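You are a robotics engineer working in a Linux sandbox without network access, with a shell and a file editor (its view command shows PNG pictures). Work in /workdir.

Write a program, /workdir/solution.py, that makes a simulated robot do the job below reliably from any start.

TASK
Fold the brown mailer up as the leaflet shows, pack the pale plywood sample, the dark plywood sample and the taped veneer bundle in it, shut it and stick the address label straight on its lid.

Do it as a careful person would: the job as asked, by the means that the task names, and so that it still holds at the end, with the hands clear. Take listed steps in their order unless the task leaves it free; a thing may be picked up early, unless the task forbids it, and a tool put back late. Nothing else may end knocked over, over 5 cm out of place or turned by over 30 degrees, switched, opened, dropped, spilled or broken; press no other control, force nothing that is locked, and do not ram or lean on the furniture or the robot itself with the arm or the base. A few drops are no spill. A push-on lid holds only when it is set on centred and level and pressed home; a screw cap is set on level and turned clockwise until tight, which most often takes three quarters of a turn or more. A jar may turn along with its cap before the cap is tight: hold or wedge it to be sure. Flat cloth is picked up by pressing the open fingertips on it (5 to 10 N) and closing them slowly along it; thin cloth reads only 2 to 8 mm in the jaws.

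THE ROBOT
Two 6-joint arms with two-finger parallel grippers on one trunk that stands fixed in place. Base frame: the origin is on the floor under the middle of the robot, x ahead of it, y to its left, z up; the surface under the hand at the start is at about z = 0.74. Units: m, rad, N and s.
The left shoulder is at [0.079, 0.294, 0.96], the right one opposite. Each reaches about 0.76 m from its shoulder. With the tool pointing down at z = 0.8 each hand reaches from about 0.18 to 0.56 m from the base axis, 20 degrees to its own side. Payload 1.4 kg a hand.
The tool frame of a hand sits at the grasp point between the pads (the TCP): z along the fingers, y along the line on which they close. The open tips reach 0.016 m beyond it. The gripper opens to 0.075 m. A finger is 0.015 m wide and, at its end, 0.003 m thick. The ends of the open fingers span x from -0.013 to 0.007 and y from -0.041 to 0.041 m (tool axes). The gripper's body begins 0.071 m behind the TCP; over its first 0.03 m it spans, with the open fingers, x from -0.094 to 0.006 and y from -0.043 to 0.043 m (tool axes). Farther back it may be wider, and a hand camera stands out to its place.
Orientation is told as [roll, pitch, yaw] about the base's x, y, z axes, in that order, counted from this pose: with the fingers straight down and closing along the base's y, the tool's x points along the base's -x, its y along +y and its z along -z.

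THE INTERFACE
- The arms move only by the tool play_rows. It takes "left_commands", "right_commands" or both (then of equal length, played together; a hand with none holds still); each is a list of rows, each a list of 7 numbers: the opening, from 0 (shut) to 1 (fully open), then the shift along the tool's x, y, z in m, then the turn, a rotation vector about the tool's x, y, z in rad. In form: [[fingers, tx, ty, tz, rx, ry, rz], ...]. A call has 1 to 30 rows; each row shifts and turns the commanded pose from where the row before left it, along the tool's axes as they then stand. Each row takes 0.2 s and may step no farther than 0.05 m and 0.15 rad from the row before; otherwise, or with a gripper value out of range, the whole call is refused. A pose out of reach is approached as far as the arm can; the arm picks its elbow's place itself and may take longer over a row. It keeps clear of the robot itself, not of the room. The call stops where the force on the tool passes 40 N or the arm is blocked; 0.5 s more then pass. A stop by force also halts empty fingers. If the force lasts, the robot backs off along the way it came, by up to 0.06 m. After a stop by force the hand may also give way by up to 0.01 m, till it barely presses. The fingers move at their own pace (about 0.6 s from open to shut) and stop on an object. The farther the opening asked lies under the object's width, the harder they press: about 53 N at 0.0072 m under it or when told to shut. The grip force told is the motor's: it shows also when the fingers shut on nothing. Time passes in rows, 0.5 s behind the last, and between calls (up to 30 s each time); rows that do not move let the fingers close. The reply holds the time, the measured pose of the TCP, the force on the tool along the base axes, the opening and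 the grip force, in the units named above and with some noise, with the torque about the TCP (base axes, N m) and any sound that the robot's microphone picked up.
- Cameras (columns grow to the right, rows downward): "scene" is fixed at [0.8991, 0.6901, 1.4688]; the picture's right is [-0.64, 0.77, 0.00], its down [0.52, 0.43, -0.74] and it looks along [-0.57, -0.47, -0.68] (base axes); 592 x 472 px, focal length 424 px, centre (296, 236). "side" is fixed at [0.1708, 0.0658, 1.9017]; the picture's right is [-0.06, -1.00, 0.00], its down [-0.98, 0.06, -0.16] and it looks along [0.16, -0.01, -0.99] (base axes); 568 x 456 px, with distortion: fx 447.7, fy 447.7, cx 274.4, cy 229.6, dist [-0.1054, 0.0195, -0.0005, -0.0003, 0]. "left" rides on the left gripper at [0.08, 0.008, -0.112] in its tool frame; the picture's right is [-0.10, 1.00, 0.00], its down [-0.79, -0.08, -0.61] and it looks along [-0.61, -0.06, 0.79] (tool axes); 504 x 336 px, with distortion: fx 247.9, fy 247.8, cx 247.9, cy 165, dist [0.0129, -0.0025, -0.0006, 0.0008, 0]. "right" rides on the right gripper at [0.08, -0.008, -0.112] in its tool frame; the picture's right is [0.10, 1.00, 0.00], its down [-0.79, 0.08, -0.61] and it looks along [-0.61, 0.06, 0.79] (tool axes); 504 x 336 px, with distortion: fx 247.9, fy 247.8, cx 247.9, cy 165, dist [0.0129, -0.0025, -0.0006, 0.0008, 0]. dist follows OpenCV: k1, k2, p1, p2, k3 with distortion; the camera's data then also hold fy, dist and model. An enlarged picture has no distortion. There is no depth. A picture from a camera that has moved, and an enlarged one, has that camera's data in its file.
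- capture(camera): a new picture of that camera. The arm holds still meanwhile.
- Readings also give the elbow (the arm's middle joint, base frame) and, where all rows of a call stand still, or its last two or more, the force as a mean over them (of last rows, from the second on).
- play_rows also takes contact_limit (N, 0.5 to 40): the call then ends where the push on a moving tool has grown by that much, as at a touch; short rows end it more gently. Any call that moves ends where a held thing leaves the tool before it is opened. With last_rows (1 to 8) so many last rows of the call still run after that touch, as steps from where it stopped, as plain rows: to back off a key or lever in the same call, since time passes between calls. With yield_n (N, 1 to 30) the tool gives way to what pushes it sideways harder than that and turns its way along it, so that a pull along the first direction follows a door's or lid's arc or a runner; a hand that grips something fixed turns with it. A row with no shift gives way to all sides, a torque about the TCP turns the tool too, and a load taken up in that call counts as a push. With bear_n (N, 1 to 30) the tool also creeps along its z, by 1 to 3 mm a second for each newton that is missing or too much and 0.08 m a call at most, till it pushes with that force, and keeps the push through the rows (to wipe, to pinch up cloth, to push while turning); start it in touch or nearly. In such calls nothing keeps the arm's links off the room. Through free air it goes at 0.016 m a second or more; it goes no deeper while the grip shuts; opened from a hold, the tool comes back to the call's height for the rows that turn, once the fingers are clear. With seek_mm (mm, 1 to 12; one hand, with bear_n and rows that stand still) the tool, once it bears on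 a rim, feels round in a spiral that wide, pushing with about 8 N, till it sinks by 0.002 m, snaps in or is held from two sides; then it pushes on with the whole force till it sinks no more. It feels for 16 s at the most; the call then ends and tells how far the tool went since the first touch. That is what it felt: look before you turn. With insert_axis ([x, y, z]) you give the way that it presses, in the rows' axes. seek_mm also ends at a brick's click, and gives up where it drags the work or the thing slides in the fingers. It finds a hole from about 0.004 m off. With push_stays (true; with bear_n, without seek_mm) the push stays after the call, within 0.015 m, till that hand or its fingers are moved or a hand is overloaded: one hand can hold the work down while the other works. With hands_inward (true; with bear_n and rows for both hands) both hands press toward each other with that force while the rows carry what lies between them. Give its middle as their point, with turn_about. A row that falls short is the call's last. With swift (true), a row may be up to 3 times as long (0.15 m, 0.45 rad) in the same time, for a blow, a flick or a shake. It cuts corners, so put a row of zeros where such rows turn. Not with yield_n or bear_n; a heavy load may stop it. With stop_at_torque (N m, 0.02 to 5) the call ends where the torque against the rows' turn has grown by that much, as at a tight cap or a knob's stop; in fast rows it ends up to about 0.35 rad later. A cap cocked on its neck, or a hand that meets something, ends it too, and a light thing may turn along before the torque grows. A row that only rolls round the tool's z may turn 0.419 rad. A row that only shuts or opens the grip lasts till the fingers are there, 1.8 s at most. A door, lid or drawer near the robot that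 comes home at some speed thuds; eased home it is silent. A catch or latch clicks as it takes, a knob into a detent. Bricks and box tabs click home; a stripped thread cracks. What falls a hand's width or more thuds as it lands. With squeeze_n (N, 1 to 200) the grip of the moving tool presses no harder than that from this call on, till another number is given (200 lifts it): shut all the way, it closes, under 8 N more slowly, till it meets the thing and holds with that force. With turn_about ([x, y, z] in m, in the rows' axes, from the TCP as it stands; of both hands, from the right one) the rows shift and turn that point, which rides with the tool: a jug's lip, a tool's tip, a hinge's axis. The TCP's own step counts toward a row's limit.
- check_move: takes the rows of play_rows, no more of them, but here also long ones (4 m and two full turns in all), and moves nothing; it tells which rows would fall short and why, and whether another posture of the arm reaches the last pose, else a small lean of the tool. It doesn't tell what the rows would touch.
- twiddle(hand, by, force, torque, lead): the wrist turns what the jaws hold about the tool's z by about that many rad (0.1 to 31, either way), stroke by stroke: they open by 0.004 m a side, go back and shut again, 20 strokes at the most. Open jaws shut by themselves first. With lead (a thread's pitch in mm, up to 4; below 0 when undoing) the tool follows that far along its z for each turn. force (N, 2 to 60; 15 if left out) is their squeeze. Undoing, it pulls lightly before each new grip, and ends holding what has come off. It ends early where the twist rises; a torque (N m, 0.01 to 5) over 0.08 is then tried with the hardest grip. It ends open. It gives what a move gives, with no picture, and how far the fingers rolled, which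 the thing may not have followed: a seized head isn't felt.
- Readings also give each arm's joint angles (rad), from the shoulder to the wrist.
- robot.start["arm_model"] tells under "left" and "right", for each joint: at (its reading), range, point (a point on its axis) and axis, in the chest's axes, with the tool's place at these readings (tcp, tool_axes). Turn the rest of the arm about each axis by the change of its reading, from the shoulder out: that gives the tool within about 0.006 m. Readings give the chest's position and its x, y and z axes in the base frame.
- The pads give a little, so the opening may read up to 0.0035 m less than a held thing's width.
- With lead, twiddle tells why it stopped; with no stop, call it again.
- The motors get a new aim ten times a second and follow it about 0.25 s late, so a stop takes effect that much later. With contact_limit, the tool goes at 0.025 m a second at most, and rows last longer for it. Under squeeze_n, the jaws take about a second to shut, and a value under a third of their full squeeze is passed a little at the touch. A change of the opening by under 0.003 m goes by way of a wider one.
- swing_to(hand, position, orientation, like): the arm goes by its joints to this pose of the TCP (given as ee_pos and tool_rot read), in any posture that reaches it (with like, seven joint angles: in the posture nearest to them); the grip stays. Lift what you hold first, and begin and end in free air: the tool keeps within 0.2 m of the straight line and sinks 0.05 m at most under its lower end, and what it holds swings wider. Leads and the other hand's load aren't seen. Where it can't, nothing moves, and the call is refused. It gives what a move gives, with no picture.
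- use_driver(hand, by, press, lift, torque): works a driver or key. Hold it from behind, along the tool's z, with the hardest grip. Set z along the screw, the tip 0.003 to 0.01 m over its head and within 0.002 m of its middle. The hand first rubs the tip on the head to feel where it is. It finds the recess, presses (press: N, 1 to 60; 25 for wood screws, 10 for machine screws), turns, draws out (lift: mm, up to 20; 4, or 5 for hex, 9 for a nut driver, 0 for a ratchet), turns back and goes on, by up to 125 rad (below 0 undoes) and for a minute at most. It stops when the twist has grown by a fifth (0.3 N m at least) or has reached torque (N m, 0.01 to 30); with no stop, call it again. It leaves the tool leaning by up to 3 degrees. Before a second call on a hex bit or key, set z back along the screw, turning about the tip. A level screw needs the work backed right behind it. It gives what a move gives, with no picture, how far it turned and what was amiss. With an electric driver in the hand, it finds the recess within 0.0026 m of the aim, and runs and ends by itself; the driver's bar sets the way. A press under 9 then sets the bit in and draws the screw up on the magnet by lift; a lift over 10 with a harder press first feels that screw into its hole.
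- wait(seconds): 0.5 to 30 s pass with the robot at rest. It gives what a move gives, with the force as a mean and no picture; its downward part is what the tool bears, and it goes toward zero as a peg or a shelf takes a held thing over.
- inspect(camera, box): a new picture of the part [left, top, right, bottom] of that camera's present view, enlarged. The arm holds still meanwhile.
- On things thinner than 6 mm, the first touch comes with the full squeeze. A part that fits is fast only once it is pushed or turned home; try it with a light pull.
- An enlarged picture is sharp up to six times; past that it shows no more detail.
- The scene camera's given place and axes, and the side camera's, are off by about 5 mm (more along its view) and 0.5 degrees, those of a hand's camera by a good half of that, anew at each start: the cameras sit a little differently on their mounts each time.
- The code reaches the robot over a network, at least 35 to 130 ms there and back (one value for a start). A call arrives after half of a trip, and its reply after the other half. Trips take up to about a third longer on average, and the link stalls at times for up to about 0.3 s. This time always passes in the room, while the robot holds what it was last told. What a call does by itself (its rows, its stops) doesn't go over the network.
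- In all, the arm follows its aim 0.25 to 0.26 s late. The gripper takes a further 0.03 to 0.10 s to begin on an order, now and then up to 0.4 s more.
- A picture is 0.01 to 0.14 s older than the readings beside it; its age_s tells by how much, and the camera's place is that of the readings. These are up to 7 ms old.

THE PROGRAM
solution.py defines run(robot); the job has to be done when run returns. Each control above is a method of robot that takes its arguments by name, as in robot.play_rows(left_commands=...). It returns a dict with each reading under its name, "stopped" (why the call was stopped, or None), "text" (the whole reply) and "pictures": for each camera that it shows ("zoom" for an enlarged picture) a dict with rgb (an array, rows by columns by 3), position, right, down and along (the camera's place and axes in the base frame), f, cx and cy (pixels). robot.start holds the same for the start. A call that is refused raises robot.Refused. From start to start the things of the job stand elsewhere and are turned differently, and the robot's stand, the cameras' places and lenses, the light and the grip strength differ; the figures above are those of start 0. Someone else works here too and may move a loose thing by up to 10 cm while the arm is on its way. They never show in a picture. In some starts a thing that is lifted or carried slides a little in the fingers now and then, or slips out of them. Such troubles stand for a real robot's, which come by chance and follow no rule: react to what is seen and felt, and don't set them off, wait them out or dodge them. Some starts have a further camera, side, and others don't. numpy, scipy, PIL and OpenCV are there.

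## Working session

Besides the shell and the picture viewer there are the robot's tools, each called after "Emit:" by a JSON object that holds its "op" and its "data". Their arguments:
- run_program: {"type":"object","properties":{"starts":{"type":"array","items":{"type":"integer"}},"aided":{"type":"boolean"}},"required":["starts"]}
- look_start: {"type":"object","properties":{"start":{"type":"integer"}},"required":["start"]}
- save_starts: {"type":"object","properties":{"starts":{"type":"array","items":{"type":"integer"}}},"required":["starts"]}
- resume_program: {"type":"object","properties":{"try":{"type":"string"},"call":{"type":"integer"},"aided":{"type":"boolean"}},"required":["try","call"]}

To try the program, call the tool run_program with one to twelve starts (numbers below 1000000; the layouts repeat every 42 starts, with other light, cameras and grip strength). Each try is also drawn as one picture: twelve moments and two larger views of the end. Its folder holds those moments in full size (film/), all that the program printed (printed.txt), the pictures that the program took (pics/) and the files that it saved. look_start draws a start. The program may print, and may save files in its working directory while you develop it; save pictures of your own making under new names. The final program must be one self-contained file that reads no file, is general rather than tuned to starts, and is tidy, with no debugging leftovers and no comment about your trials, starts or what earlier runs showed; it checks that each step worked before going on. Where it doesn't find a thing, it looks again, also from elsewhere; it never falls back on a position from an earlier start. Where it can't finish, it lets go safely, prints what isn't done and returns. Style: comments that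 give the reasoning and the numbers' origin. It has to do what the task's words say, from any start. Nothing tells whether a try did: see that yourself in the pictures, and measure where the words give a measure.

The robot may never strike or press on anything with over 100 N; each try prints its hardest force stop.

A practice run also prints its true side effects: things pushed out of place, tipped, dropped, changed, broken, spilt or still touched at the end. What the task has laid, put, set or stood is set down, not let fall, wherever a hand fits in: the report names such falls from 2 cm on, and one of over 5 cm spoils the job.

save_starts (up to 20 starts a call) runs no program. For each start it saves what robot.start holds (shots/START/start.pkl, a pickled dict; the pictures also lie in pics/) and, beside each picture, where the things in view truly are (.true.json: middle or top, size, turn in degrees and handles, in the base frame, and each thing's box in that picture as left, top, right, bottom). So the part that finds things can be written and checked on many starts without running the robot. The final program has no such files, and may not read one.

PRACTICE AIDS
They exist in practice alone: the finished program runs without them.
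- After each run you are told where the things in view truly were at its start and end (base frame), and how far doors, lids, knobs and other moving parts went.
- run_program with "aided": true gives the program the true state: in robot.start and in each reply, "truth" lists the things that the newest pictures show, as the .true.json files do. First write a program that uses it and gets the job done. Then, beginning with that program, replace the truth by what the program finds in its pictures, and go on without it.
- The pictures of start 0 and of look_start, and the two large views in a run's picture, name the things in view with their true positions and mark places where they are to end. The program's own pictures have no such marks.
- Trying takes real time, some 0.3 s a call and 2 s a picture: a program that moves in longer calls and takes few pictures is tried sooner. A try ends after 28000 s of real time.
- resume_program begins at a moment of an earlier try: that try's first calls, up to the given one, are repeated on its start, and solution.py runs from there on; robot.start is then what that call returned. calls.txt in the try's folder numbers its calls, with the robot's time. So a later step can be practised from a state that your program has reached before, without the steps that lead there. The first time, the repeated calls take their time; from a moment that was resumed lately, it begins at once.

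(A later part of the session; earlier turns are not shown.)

```bash
cd /workdir; ls; wc -l src/*.py tools/*
```

```text
pics
runs
shots
solution.py
src
start0
tools
view
   115 src/dev.py
    28 src/geo.py
    26 src/kin.py
   169 src/lib.py
   126 src/lib_v1.py
    89 src/ops.py
    30 src/ops_v1.py
   130 src/vis.py
    47 src/x0.py
    41 src/x1.py
    19 src/x2.py
    21 src/x3.py
     7 src/x4.py
    11 src/x5.py
    15 src/xc.py
    37 tools/cal.py
    44 tools/cal2.py
    33 tools/cal3.py
     3 tools/cals.pkl
    42 tools/design.py
    20 tools/dry.py
    49 tools/fing.py
     6 tools/keep.py
     3 tools/last.sh
    13 tools/lay.py
    42 tools/layouts.pkl
    15 tools/mk.py
    27 tools/mock.py
     6 tools/off.py
    16 tools/parts.py
    60 tools/pl.py
    93 tools/plan.py
  2754 tools/pnp.pkl
     1 tools/poses.npy
     6 tools/rec.py
    10 tools/summ.py
    17 tools/t1.py
    29 tools/vz.py
  4200 total
```

```bash
cd /workdir; cat src/lib.py
```

```text
import numpy as np, cv2, time, pickle, os
from scipy.spatial.transform import Rotation as Rot
np.set_printoptions(precision=1,suppress=True,linewidth=200)
A=np.array; rad=np.radians; deg=np.degrees; norm=np.linalg.norm
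LOG=open('log.txt','w'); REC=open('rec.pkl','wb')
def log(*a): print(*a,file=LOG,flush=True)
def unit(v): v=A(v,float); return v/norm(v)
def expm(v): return cv2.Rodrigues(A(v,float))[0]
def logm(R): return Rot.from_matrix(R).as_rotvec()
def rot(ax,d): return expm(unit(ax)*rad(d))
def frame(z,x):
    z=unit(z); x=unit(A(x,float)-z*(z@A(x,float))); return np.stack([x,np.cross(z,x),z],1)
def dirv(tilt,az): return A([np.sin(rad(tilt))*np.cos(rad(az)),np.sin(rad(tilt))*np.sin(rad(az)),-np.cos(rad(tilt))])
def aim(tilt,az,roll=0):
    """tool pointing toward az, tilt from straight down; roll 0 has the camera underneath/behind, +90 on the left of the pointing way"""
    return frame(dirv(tilt,az),dirv(tilt-90,az))@rot(Z,roll)
X,Y,Z=np.eye(3)
TIP=A([2.,0,15]); KJ=A([80,80,80,10,10,10.]); DEAD=rad([.24,.68,.42,.3,.4,.4]); TABLE=740.; GIVE=A([.001,.001,.0008,.006,.006,.006])
LIM=A([[-2.583,3.019],[-1.536,2.059],[.035,3.054],[-1.536,1.536],[.035,3.107],[-2.059,2.059]])
LEFT,RIGHT=-1,1; NAME={LEFT:'left',RIGHT:'right'}
L1,L2,L3,KINK,WRIST=264.,252.3,73.5,.2405,A([44.,0,167.])
class Short(Exception): pass
def fk(h,q):
    az=h*q[0]; er=A([np.cos(az),np.sin(az),0]); et=np.cross(Z,er); d=lambda a:er*np.sin(a)+Z*np.cos(a); ph=q[1]+q[2]+q[3]
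    p0=A([60,-300*h,960.]); p1=p0+20*er; p2=p1+L1*d(q[1]); p3=p2+L2*d(q[1]+q[2]-KINK); w=p3+L3*d(ph); n=d(ph-np.pi/2)
    R=expm(-h*n*(q[4]-np.pi/2))@np.stack([-n,et,d(ph)],1)@expm(h*q[5]*Z)
    return w+R@WRIST,R,A([p0,p1,p2,p3,w,w]),A([h*Z,et,et,et,-h*n,h*R[:,2]])
def ik(h,p,R):
    """joint angles for poses p[...,3], R[...,3,3] and the least distance to a joint's end (below 0: out of reach)"""
    w=p-R@WRIST-[60,-300*h,960]; az=np.arctan2(w[...,1],w[...,0]); er=np.stack([np.cos(az),np.sin(az),0*az],-1); et=np.cross(Z,er)
    dot=lambda a,b:(a*b).sum(-1); x,z=R[...,0],R[...,2]
    be=np.arcsin(np.clip(dot(z,et),-1,1)); ph=np.arctan2(dot(z,er),z[...,2])%(2*np.pi)
    n=-er*np.cos(ph)[...,None]+Z*np.sin(ph)[...,None]; ro=np.arctan2(dot(x,np.cross(n,z)),-dot(x,n))
    r=dot(w,er)-20-L3*np.sin(ph); u=w[...,2]-L3*np.cos(ph); c=(r*r+u*u-L1*L1-L2*L2)/(2*L1*L2); e=np.arccos(np.clip(c,-1,1))
    q2=np.arctan2(r,u)-np.arctan2(L2*np.sin(e),L1+L2*np.cos(e)); q=np.stack([h*az,q2,e+KINK,ph-q2-e-KINK,np.pi/2-h*be,h*ro],-1)
    return q,np.minimum(np.minimum(q-LIM[:,0],LIM[:,1]-q).min(-1),2*(.97-c))
class G:
    """goal of a hand: tool point pt at p with axes R (box frame), opening g in mm, pressing with F"""
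    def __init__(s,p,R,g=0,F=(0,0,0),pt=TIP): s.p=A(p,float); s.R=R; s.g=g; s.F=A(F,float); s.pt=A(pt,float)
    def but(s,**k):
        d=dict(p=s.p,R=s.R,g=s.g,F=s.F,pt=s.pt); d.update(k); return G(**d)
    def by(s,*d,**k): return s.but(p=s.p+A(d),**k)
    def side(s,h):
        if h==RIGHT: return s
        m=A([-1,1,1]); t=A([1,-1,1]); return G(s.p*m,m[:,None]*s.R*t,s.g,s.F*m,s.pt*t)
def mount(h): return frame([-.609,h*.0597,.791],[h*.0975,.9952,0]),A([80,-8.*h,-111.6])
def weight(O,W,hand):
    """torque of the arm's own weight about each joint, N m"""
    c=A([O[0],(O[1]+O[2])/2,(O[2]+O[3])/2,O[4],O[4],hand]); m=A([0,1.2,1,.5,0,.9])*.00981
    M=np.cumsum(m[::-1])[::-1]; lever=np.cumsum((c*m[:,None])[::-1],0)[::-1]-O*M[:,None]
    return lever[:,0]*W[:,1]-lever[:,1]*W[:,0]
# spread of the hidden errors: joint zeros, joint give per N m, joint play, link lengths, base tilt, base shift, camera turn, camera shift
SPREAD=np.r_[rad([2,1.5,1.5,2.5,1.5,4]),0,.001,.001,.005,.005,0,rad([.06]*6),[2]*5,rad([.5,.5]),12,12,4,rad([.25]*3),3,3,3]
USUAL=np.r_[[0]*6,0,.0009,.0005,.005,.005,0,rad([-.13,-.04,-.01,0,-.07,-.04]),[0]*16]
def true_pose(h,q,play,cal):
    p,R,O,W=fk(h,q); p,R,O,W=fk(h,q+cal[:6]+cal[6:12]*weight(O,W,p+R@[-44,0,-90.])+cal[12:18]*play/DEAD)
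    d=O[1:5]-O[:4]; p=p+cal[18:22]@(d/norm(d,axis=1)[:,None])+cal[22]*W[1]; Q=expm([cal[23],cal[24],0])
    return O[0]+Q@(p-O[0])+cal[25:28],Q@R
def true_camera(h,q,play,cal):
    p,R=true_pose(h,q,play,cal); Rm,pm=mount(h); return R@expm(cal[28:31])@Rm,p+R@(pm+cal[31:34])
class Arm:
    def __init__(s,h,start): s.h=h; s.cal=USUAL.copy(); s.doubt=np.eye(len(USUAL)); s.read(start); s.g=s.opening; s.rest()
    def pose(s,q): return true_pose(s.h,q,s.play,s.cal)
    def solve(s,p,R,q):
        """joint readings that truly put the tool at p, R; q is a posture near by"""
        for _ in range(2):
            pt,Rt=s.pose(q); pn,Rn,_,_=fk(s.h,q); q,m=ik(s.h,p+pn-pt,R@Rt.T@Rn)
        return q,m
    def read(s,l):
        n=NAME[s.h]; s.qm=np.delete(A(l[n+'_joint angles']),2); s.opening=l[n+'_opening']*1000; s.force=A(l[n+'_force']); s.grip=l[n+'_grasp_force']
    def rest(s): s.q=s.qm.copy(); s.qc=s.qm.copy(); s.F=np.zeros(3); s.play=np.zeros(6); s.bend=np.zeros(6); s.pt=TIP
    def state(s): return {k:getattr(s,k) for k in('q','qc','F','play','bend','pt','g','cal')}
class Rig:
    def __init__(s,robot):
        s.r=robot; s.last=robot.start; s.arm={h:Arm(h,robot.start) for h in NAME}; s.th={}; s.ang={}
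        s.cams=dict(robot.start['pictures'])
        if CMD:
            for h in NAME: s.arm[h].__dict__.update(CMD[h])
            s.th,s.ang=CMD['th'],CMD['ang']; s.set(*CMD['box'])
        s.truth()
    def truth(s):
        for t in s.last.get('truth',[]):
            s.th[t['name']]=t
            if 'now' in t: s.ang[''.join(w[0] for w in t['name'].split()[2:])]=t['now']
    def box(s):
        m=s.th['brown mailer']; s.set(m['centre'][0]*1000,m['centre'][1]*1000,m['yaw'])
    def set(s,x,y,yaw): s.c=A([x,y,TABLE]); s.yaw=yaw; s.M=rot(Z,yaw)
    def at(s,h,pt=TIP):
        p,R=s.arm[h].pose(s.arm[h].qm-s.arm[h].bend); return s.M.T@(p+R@pt-s.c)
    def axes(s,h): return s.M.T@s.arm[h].pose(s.arm[h].qm-s.arm[h].bend)[1]
    def goal(s,h,pt=TIP):
        a=s.arm[h]; p,R=a.pose(a.q); return G(s.M.T@(p+R@pt-s.c),s.M.T@R,a.g,s.M.T@a.F,pt)
    def need(s,h):
        """the further force that would bring the tool point to its goal"""
        a=s.arm[h]; p,R,O,W=fk(h,a.q); J=np.cross(W,p+R@a.pt-O); C=J.T@(J/KJ[:,None])/1000+1.5*np.eye(3)
        return s.M.T@np.linalg.solve(C,s.M@(s.goal(h,a.pt).p-s.at(h,a.pt)))
    def go(s,T,v=40,tag='',hold=0,w=0.12,rows=1,**k):
        T={h:(g if isinstance(g,list) else [g]) for h,g in T.items()}
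        seq={h:[] for h in T}; cur={h:s.arm[h].state() for h in T}
        for i in range(max(map(len,T.values()))):
            n=rows; leg={}
            for h,gs in T.items():
                g=gs[min(i,len(gs)-1)]; c=cur[h]; p,R=s.arm[h].pose(c['q']); p=p+R@g.pt
                dp=s.c+s.M@g.p-p; dr=logm(R.T@s.M@g.R); dF=s.M@g.F-c['F']; leg[h]=(g,p,R,dp,dr,dF,c['F'],c['g'],c['pt'])
                n=max(n,int(np.ceil(max(norm(dp)/v,norm(dr)/w,norm(dF)/5)-1e-3)))
            for h,(g,p,R,dp,dr,dF,F0,g0,pt0) in leg.items():
                for j in range(1,n+1):
                    u=j/n; c=cur[h]; Q=R@expm(dr*u); P=p+dp*u; q,m=s.arm[h].solve(P-Q@g.pt,Q,c['q'])
                    if m<-.03: raise Short(f'{tag} {h} ik {deg(m):.0f} leg {i} {deg(q).round()}')
                    pn,Rn,O,W=fk(h,q); F=F0+dF*u; play=np.clip(c['play']+2*(q-c['q']),-DEAD,DEAD)
                    tau=np.cross(W,pn+Rn@(pt0+(g.pt-pt0)*u)-O)@F/1000; qc=np.clip(q+play+tau*(1/KJ+GIVE),LIM[:,0]+.01,LIM[:,1]-.01)
                    cur[h]=dict(q=q,bend=tau*GIVE,qc=qc,F=F,play=play,pt=g.pt,g=g0+(g.g-g0)*u); seq[h].append(cur[h])
        for h in seq: seq[h]+=[seq[h][-1]]*hold
        if s.play(seq,tag,**k)=='again': s.go({h:g[-1] for h,g in T.items()},v=v,tag=tag,hold=hold,w=w,**k)
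    def grip(s,h,g,hold=1,**k):
        a=s.arm[h]; s.play({h:[dict(a.state(),g=g)]*(1+hold)},'grip',**k)
    def joints(s,Q,g=None,tag=''):
        n=int(max(np.abs(q-s.arm[h].q).max() for h,q in Q.items())/.1)+1; seq={}
        for h,q in Q.items():
            a=s.arm[h]; play=np.clip(a.play+2*(q-a.q),-DEAD,DEAD)
            seq[h]=[dict(q=a.q+(q-a.q)*j/n,qc=a.q+(q-a.q)*j/n+play,F=np.zeros(3),play=play,bend=np.zeros(6),pt=TIP,g=a.g if g is None else g) for j in range(1,n+1)]
        s.play(seq,tag)
    def play(s,seq,tag,**k):
        T=seq; h=list(T)[0]
        steps=[]; prev={h:s.arm[h].state() for h in T}
        for i in range(len(seq[h])):
            ends={h:(fk(h,prev[h]['qc']),fk(h,seq[h][i]['qc'])) for h in T}
            n=int(np.ceil(max(max(norm(b[0]-a[0])/48,norm(logm(a[1].T@b[1]))/.145,1e-3) for a,b in ends.values())))
            for j in range(1,n+1): steps.append({h:dict(seq[h][i],qc=prev[h]['qc']+(seq[h][i]['qc']-prev[h]['qc'])*j/n) for h in T})
            prev={h:seq[h][i] for h in T}
        for i in range(0,len(steps),30):
            kw={NAME[h]+'_commands':[] for h in T}
            for st in steps[i:i+30]:
                for h,c in st.items():
                    a=s.arm[h]; p,R,_,_=fk(h,a.qc); p1,R1,_,_=fk(h,c['qc']); a.__dict__.update(c)
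                    kw[NAME[h]+'_commands'].append([float(np.clip(c['g']/75,0,1)),*(R.T@(p1-p)/1000),*logm(R.T@R1)])
            s.last=s.r.play_rows(**kw,**k); s.truth()
            for a in s.arm.values(): a.read(s.last)
            extra=[l for l in s.last['text'].split('\n') if len(l)>100 or not l.startswith(('t:','left_','right_','chest','left joints','right joints','stops so far'))]
            if extra: log('   !!',' | '.join(extra)[:400])
            reset=any('commanded pose is now' in l for l in extra)
            if reset:
                for h in s.arm: s.arm[h].rest()
            pickle.dump((tag,{**{h:a.state() for h,a in s.arm.items()},'th':s.th,'ang':s.ang,'box':(*s.c[:2],s.yaw)},{a:b for a,b in s.last.items() if a!='pictures'}),REC); REC.flush()
            if reset:
                if 'held thing' in s.last['stopped']: return 'again'
                s.show(tag,T); raise Short('stopped')
            if any('reach' in l for l in extra): s.show(tag,T); raise Short('short')
        if tag: s.show(tag,T)
    def follow(s,h,goals,cap=5,tags=None,**k):
        dF=np.zeros(3)
        for i,g in enumerate(goals):
            s.go({h:g.but(F=g.F+dF)},tag=f'{tags}{i}' if tags else '',**k); dF=dF+.7*s.need(h); dF*=min(1,cap/norm(dF))
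    def show(s,tag='',T=(LEFT,RIGHT)):
        o=f"{tag} {s.last['t']}"; f=lambda v:' '.join(f'{x:.0f}' for x in v)
        for h in T:
            a=s.arm[h]; t=s.at(h,a.pt)
            o+=f" {NAME[h][0].upper()}[{f(t)}] d[{f(t-s.goal(h,a.pt).p)}] F[{f(s.M.T@a.force)}]"+(f" o{a.opening:.0f}" if a.opening>.5 else '')
        if 'brown mailer' in s.th:
            m=s.th['brown mailer']; t=f" box[{f(s.M.T@(A(m['centre'])*1000-s.c))}]{m['yaw']-s.yaw:.0f}/{m['tilt']}".replace('-0','0')
            if t!=getattr(s,'bt',''): o+=t
            s.bt=t
        old=getattr(s,'shown',{}); log(o.replace('-0','0'),' '.join(f'{k}={v:.0f}' for k,v in sorted(s.ang.items()) if abs(v-old.get(k,0))>1.9))
        s.shown={k:(v if abs(v-old.get(k,0))>1.9 else old.get(k,0)) for k,v in s.ang.items()}
    def zoom(s,cam,p=(0,0,30),w=400):
        if cam not in s.cams: s.cams.update(s.r.capture(camera=cam)['pictures'])
        c=s.cams[cam]; d=(s.c+s.M@A(p,float))/1000-c['position']; z=d@c['along']; u=A([c['cx'],c['cy']])+c['f']*A([d@c['right'],d@c['down']])/z
        h=w/1000*c['f']/z/2; H,Wd=c['rgb'].shape[:2]
        s.last=s.r.inspect(camera=cam,box=[max(0,int(u[0]-h)),max(0,int(u[1]-h*.8)),min(Wd,int(u[0]+h)),min(H,int(u[1]+h*.8))]); s.truth()
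```

```bash
cd /workdir; cat src/geo.py src/ops.py src/x4.py
```

```text
# ---- blank model (mm, box frame; origin on the table under the middle of the base) ----
def _mirror(half): return half+[(-x,y) for x,y in half[::-1]]
def _arc(cx,cy,r,a,b,n=4): return [(cx+r*np.cos(t),cy+r*np.sin(t)) for t in rad(np.linspace(a,b,n))]
PANELS={
 'base':(None,None,None,_mirror([(103.3,-61.5),(103.3,61.5)])),
 'fw':('base',(0,-61.5),(0,-1),_mirror([(0,-114.6),(7.8,-117.8),(11,-125.6),(101.2,-125.6),(101.2,-61.5)])[:-1]),
 'bw':('base',(0,61.5),(0,1),_mirror([(101.2,61.5),(101.2,124.3)])),
 'l':('bw',(0,124.3),(0,1),_mirror([(93.4,124.3),(93.4,244.2)])),
 'tf':('l',(0,244.2),(0,1),_mirror([(88.2,244.2)]+_arc(65.2,280.2,23,0,90))),
}
for _n,_s in (('r',1),('l',-1)):
    _m=lambda P,t=1:[(_s*x,t*y) for x,y in P]
    _ear=[(100,66),(154.6,66),(158.6,70),(158.6,107.6),(133.4,121.2),(100,123.6)]
    PANELS[_n+'fe']=('fw',(_s*100,0),(_s,0),_m(_ear,-1))
    PANELS[_n+'be']=('bw',(_s*100,0),(_s,0),_m(_ear))
    PANELS[_n+'ow']=('base',(_s*103.3,0),(_s,0),_m([(103.3,-63.2),(166.3,-63.2),(166.3,63.2),(103.3,63.2)]))
    PANELS[_n+'wt']=(_n+'ow',(_s*166.3,0),(_s,0),_m([(166.3,-59),(173.1,-59),(173.1,59),(166.3,59)]))
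    PANELS[_n+'iw']=(_n+'wt',(_s*173.1,0),(_s,0),_m([(173.1,-58.8),(235.8,-56.2),(235.8,56.2),(173.1,58.8)]))
    PANELS[_n+'lw']=('l',(_s*92,0),(_s,0),_m([(92,238.8),(147,220),(147,178.8),(132.6,155.6),(120.6,140.8),(110.6,133.6),(100.6,129.6),(92,128.4)]))
def fold(ang):
    """rotation and shift that take each flat panel's points to where they are at these crease angles"""
    T={}
    for n,(par,at,out,_) in PANELS.items():
        if par is None: T[n]=(np.eye(3),np.zeros(3)); continue
        h=A([at[0],at[1],1.5]); R=rot([out[1],-out[0],0],ang.get(n,0)); Rp,tp=T[par]
        T[n]=(Rp@R,Rp@(h-R@h)+tp)
    return T
def on(ang,n,x,y,z=1.5): R,t=fold(ang)[n]; return R@A([x,y,z])+t
def arc(n,th,x,r,off=0,ang=None):
    """point r from the hinge of wall n (front/back), x along it, off outside its outer face; and the inward normal"""
    R,t=fold(dict(ang or {},**{n:th}))[n]; s=-1 if n=='fw' else 1
    return R@A([x,s*(61.5+r),-off])+t,R[:,2]
def moment(th,k): return k*rad(min(th,0.36*th+10))*1000
class Side:
    """steps are written for the right hand working on the box's right half; for the left hand they are mirrored"""
    def __init__(s,b,h): s.b=b; s.h=h; s.n='r' if h==RIGHT else 'l'
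    def m(s,g): return [a.side(s.h) for a in g] if isinstance(g,list) else g.side(s.h)
    def go(s,W=None,H=None,**k): s.b.go({h:s.m(g) for h,g in((s.h,W),(-s.h,H)) if g is not None},**k)
    def follow(s,W,**k): s.b.follow(s.h,s.m(W),**k)
    def at(s,pt=TIP,hand=1): return s.b.at(s.h*hand,pt*[1,s.h,1])*[s.h,1,1]
    def goal(s,pt=TIP,hand=1): return s.m(s.b.goal(s.h*hand,pt*[1,s.h,1]))
    def opening(s,hand=1): return s.b.arm[s.h*hand].opening
    def grip(s,g,hand=1,**k): s.b.grip(s.h*hand,g,**k)
    def check(s,pt=TIP,hand=1):
        b=s.b; h=s.h*hand; a=b.arm[h]; pt=pt*[1,s.h,1]; v=View(b.r.capture(camera=NAME[h])['pictures'][NAME[h]]); q=read_joints(v,h)-a.bend; v.R,v.p=true_camera(h,q,a.play,a.cal)
        x,H,n=sight(v,[*b.c[:2],b.yaw],np.diag(1/np.r_[[.01]*3,[4]*3]**2),10); p,R=true_pose(h,q,a.play,a.cal); t=p+R@pt; t2=v.p+x[3:]+expm(x[:3])@(t-v.p)
        log('   cam',n,'read',b.M.T@(t-b.c),'seen',b.M.T@(t2-b.c),'turn',b.M.T@deg(x[:3]),'tilt',deg(np.arcsin((expm(x[:3])@R)[2,1])).round(1),'tau',KJ*(q-a.qc))
    def shot(s,hand=1): s.b.r.capture(camera=NAME[s.h*hand])
    def zoom(s,p=(0,0,30),w=400,cam='scene'): s.b.zoom(cam,A(p)*[s.h,1,1],w)
    def touch(s,g,hand=1,f=2,tag='touch'):
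        k='W' if hand>0 else 'H'; s.go(**{k:g.by(0,0,20)}); s.go(**{k:g.by(0,0,-3,F=[0,0,-f])},v=8,tag=tag)
        return g.but(p=[*g.p[:2],s.at(g.pt,hand)[2]])
    def hold(s,g,N=22):
        s.go(H=[g.by(0,0,90),g.by(0,0,15)]); s.go(H=g.by(0,0,1),v=7,tag='touch'); g=g.but(F=[0,0,-N]); s.go(H=g,tag='hold'); return g
    def unhold(s): g=s.goal(hand=-1); s.go(H=[g.but(F=[0,0,0]),g.by(0,0,90,F=[0,0,0])])
PARK=G([230,-60,170],aim(10,150,0),0)
def pinch(S,M,c,reach,beta,top=33,press=18):
    """lifts a flat panel whose hinge passes c and whose edge lies reach away along -y of the axes M"""
    R0=aim(beta,180,0); RR=lambda t:M@rot(-X,t)@R0; pA=lambda o:TIP+Y*np.sign(R0[1,1])*(o/2+1.2); at=lambda y,z:c+M@A([0,y,z]); low=2.7+5*np.sin(rad(abs(beta)))
    g=G(at(35.5-reach,low-1.5),RR(-2.4),75); S.go([g.by(0,0,70),g.by(0,0,15)]); S.go(g.by(0,0,2),v=5,tag='touch'); g=g.but(F=[0,0,-8]); S.go(g,tag='light')
    S.grip(reach+2)
    g=G(at(4.5,low),RR(-2.4),reach+2,[0,0,-press],pA(reach+2)); S.go(g,rows=3,tag='press'); S.grip(reach-14,hold=0,squeeze_n=12); o=S.opening()
    g=G(g.p,RR(top),reach-14,g.F,pA(o)); S.go(g,w=.032,tag='tilt')
    S.go([g.but(F=[0,0,-4],g=72),g.but(p=at(0,30),g=72,F=[0,0,0])],v=25,tag='off',squeeze_n=200)
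def push(n,th,x,r,k,off=0,down=0):
    """point on a wall's outer face and the force that holds the wall there, leaned toward its hinge by down degrees"""
    p,nn=arc(n,th,x,r,off); u=unit(arc(n,th,x,0)[0]-arc(n,th,x,r)[0]); return p,(nn+u*np.tan(rad(down)))*moment(th,k)/r
def front(S,extra=5,be=20,x=40):
    b=S.b; b.box(); pinch(S,np.eye(3),A([x,-61.5,0]),64,be)
    if b.ang['fw']<4: raise Short('pinch')
    def RR(t): return rot(X,t)@aim(be,180,0)
    pB=TIP-Y*np.sign(RR(0)[1,1])*16; u=G([x,-125,4],RR(30),30,pt=pB)
    S.go(u.by(0,-8,35)); S.hold(G([x-15,48,6],aim(35,0,-90))); S.go(u.by(0,-6,4),v=10); S.go([u,u.by(0,6,.5,F=[0,2,0])],v=4,tag='under'); gs=[]
    for th in(18,30,45,60,80,100,120,135,142):
        p,F=push('fw',th,x,np.interp(th,[18,45],[56,53]),.45,np.interp(th,[18,55],[7,0]),np.interp(th,[18,45,80],[50,25,30])); gs.append(G(p,RR(np.interp(th,[100,140],[30,20])),30,F,pB))
    gs.append(gs[-1].but(F=gs[-1].F-extra*Z)); S.follow(gs,v=8,tags='fw',cap=4)
    S.go([G(arc('fw',th,x,53)[0],RR(25),30,pt=pB) for th in(130,100,70,55)]+[G([x,-110,100],RR(0),30,pt=pB)],v=20,tag='back'); S.unhold()
def take(S,x=-45):
    """the holding hand takes the front wall"""
    b=S.b; b.box(); p,n=arc('fw',b.ang['fw'],x,28,-1.5); u=np.cross(n,X)*-1; u*=np.sign(u[2])
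    g=G(p,frame(-u+.25*X,-X),40); S.go(H=[g.but(p=p+80*u),g.but(p=p+40*u)]); S.go(H=g,v=15); g=g.but(g=0); S.go(H=g,rows=3,hold=3,tag='take'); return g
def turned(g,R,c,d=(0,0,0)): return g.but(p=A(c)+R@(g.p-A(c))+A(d),R=R@g.R)
def drop(S,g):
    S.go(H=g,v=12); S.go(H=g.but(g=40),rows=2,hold=1); S.go(H=g.but(g=40,p=g.p-70*g.R[:,2]),tag='drop')
def move(S,x,y,yaw):
    b=S.b; g=take(S); d=b.M.T@(A([x,y,TABLE])-b.c); m=[S.h,1,1]
    S.go(H=turned(g,rot(Z,(yaw-b.yaw)*S.h),(0,0,0),d*m).by(0,0,3),v=15,w=.06,tag='move'); b.set(x,y,yaw); return g
BACK=((25,116,108,50,186),(40,116,108,50,186),(55,114,106,50,188),(70,108,98,50,190),(85,96,80,48,192),(100,82,62,46,192),(115,78,57,42,192),(130,78,57,36,188),(142,78,57,32,186))
def back(S,g,extra=5):
    b=S.b; RR=lambda t,az:aim(t,az,90)
    S.go(G([200,160,110],RR(45,186)),turned(g,rot(-X,12),(0,-61.5,0),(0,0,135)),v=25,tag='ramp')
    S.go([G([180,158,40],RR(50,186)),G([165,158,10],RR(50,186)),G([116,158,10],RR(50,186))],v=15,tag='under'); S.zoom((50,100,30),450); S.shot()
    S.go(G([116,160,36],RR(50,186)),g.by(0,0,4),v=12); drop(S,g); S.hold(G([10,-15,6],aim(36,0,0),40)); S.zoom((50,100,30),450); S.shot()
    gs=[]
    for th,x,r,tilt,az in BACK:
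        p,F=push('bw',th,x,r,.5,np.interp(th,[25,85],[6,2]),np.interp(th,[55,85],[0,35])); gs.append(G(p,RR(tilt,az),0,F))
    S.follow(gs[:4],v=8,tags='bw',cap=4); S.zoom((50,50,80),450); S.shot()
    gs.append(gs[-1].but(F=gs[-1].F-extra*Z)); S.follow(gs[4:],v=8,tags='bW',cap=5); S.zoom((50,50,80),450); S.shot()
    S.go([G(arc('bw',th,78,55,5)[0],RR(t,190)) for th,t in((120,40),(90,48),(65,50))]+[G([190,110,50],RR(50,190))],v=20,tag='back')
def earpt(n,w,ph,r,s,off):
    """right ear of wall n (at w): point r from its hinge, s up, off outside its outer face, and its inward normal"""
    k=-1 if n=='fw' else 1; e='r'+n[0]+'e'; R,t=fold({n:w,e:ph})[e]; return R@A([100+r,k*(61.5+s),-off])+t,R[:,2]
def front_ear(S,extra=2):
    b=S.b; w=b.ang['fw']; e0=b.ang[S.n+'fe']; R=aim(22,180,0); gs=[]
    p,_=earpt('fw',w,e0,42,32,22); S.go([G(p+70*Z,R),G(p,R)],v=25,tag='ear')
    for ph in(0,30,60,90,120,145,165,178):
        p,n=earpt('fw',w,ph,40,32,np.interp(ph,[0,90,170],[7,12,7])); gs.append(G(p,R,0,n*moment(ph,.145)/42))
    gs.append(gs[-1].but(F=gs[-1].F+extra*n)); S.follow(gs,v=10,tags='fe',cap=3); S.zoom((50,-50,40),300)
    p=earpt('fw',w,150,42,32,10)[0]; S.go([G(p,R),G(p+[-15,10,70],R)],v=15,tag='back')
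def back_ear(S,extra=2):
    b=S.b; w=b.ang['bw']; e0=b.ang[S.n+'be']; gs=[]
    p,_=earpt('bw',w,e0,48,30,22); R=aim(48,188,90); S.go([G(p+[35,0,15],R),G(p,R)],v=25,tag='ear')
    for ph in(0,30,60,90,120,145,165,178):
        p,n=earpt('bw',w,ph,np.interp(ph,[0,90],[48,42]),30,np.interp(ph,[0,90,170],[6,6,4])); R=aim(np.interp(ph,[30,150],[48,35]),np.interp(ph,[30,150],[188,125]),np.interp(ph,[30,150],[90,10]))
        gs.append(G(p,R,0,n*moment(ph,.145)/44))
    gs.append(gs[-1].but(F=gs[-1].F+extra*n)); S.follow(gs,v=10,tags='be',cap=3); S.zoom((50,50,40),300)
    p=earpt('bw',w,150,42,30,10)[0]; S.go([G(p,R),G(p+[-15,-25,70],R)],v=15,tag='back')
def run(robot):
    b=Rig(robot); R,L=Side(b,RIGHT),Side(b,LEFT)
    try:
        survey(b); front(L); R.go(G([200,0,150],aim(20,180,0)))
        g=move(R,420,-10,-120)
        back(R,g); R.unhold(); b.box(); R.hold(G([-60,0,3],aim(30,20,0)),20); back_ear(R); front_ear(R); R.zoom((0,0,60),500)
    except Short as e: log('FAIL',e); R.zoom((0,0,60),500)
```

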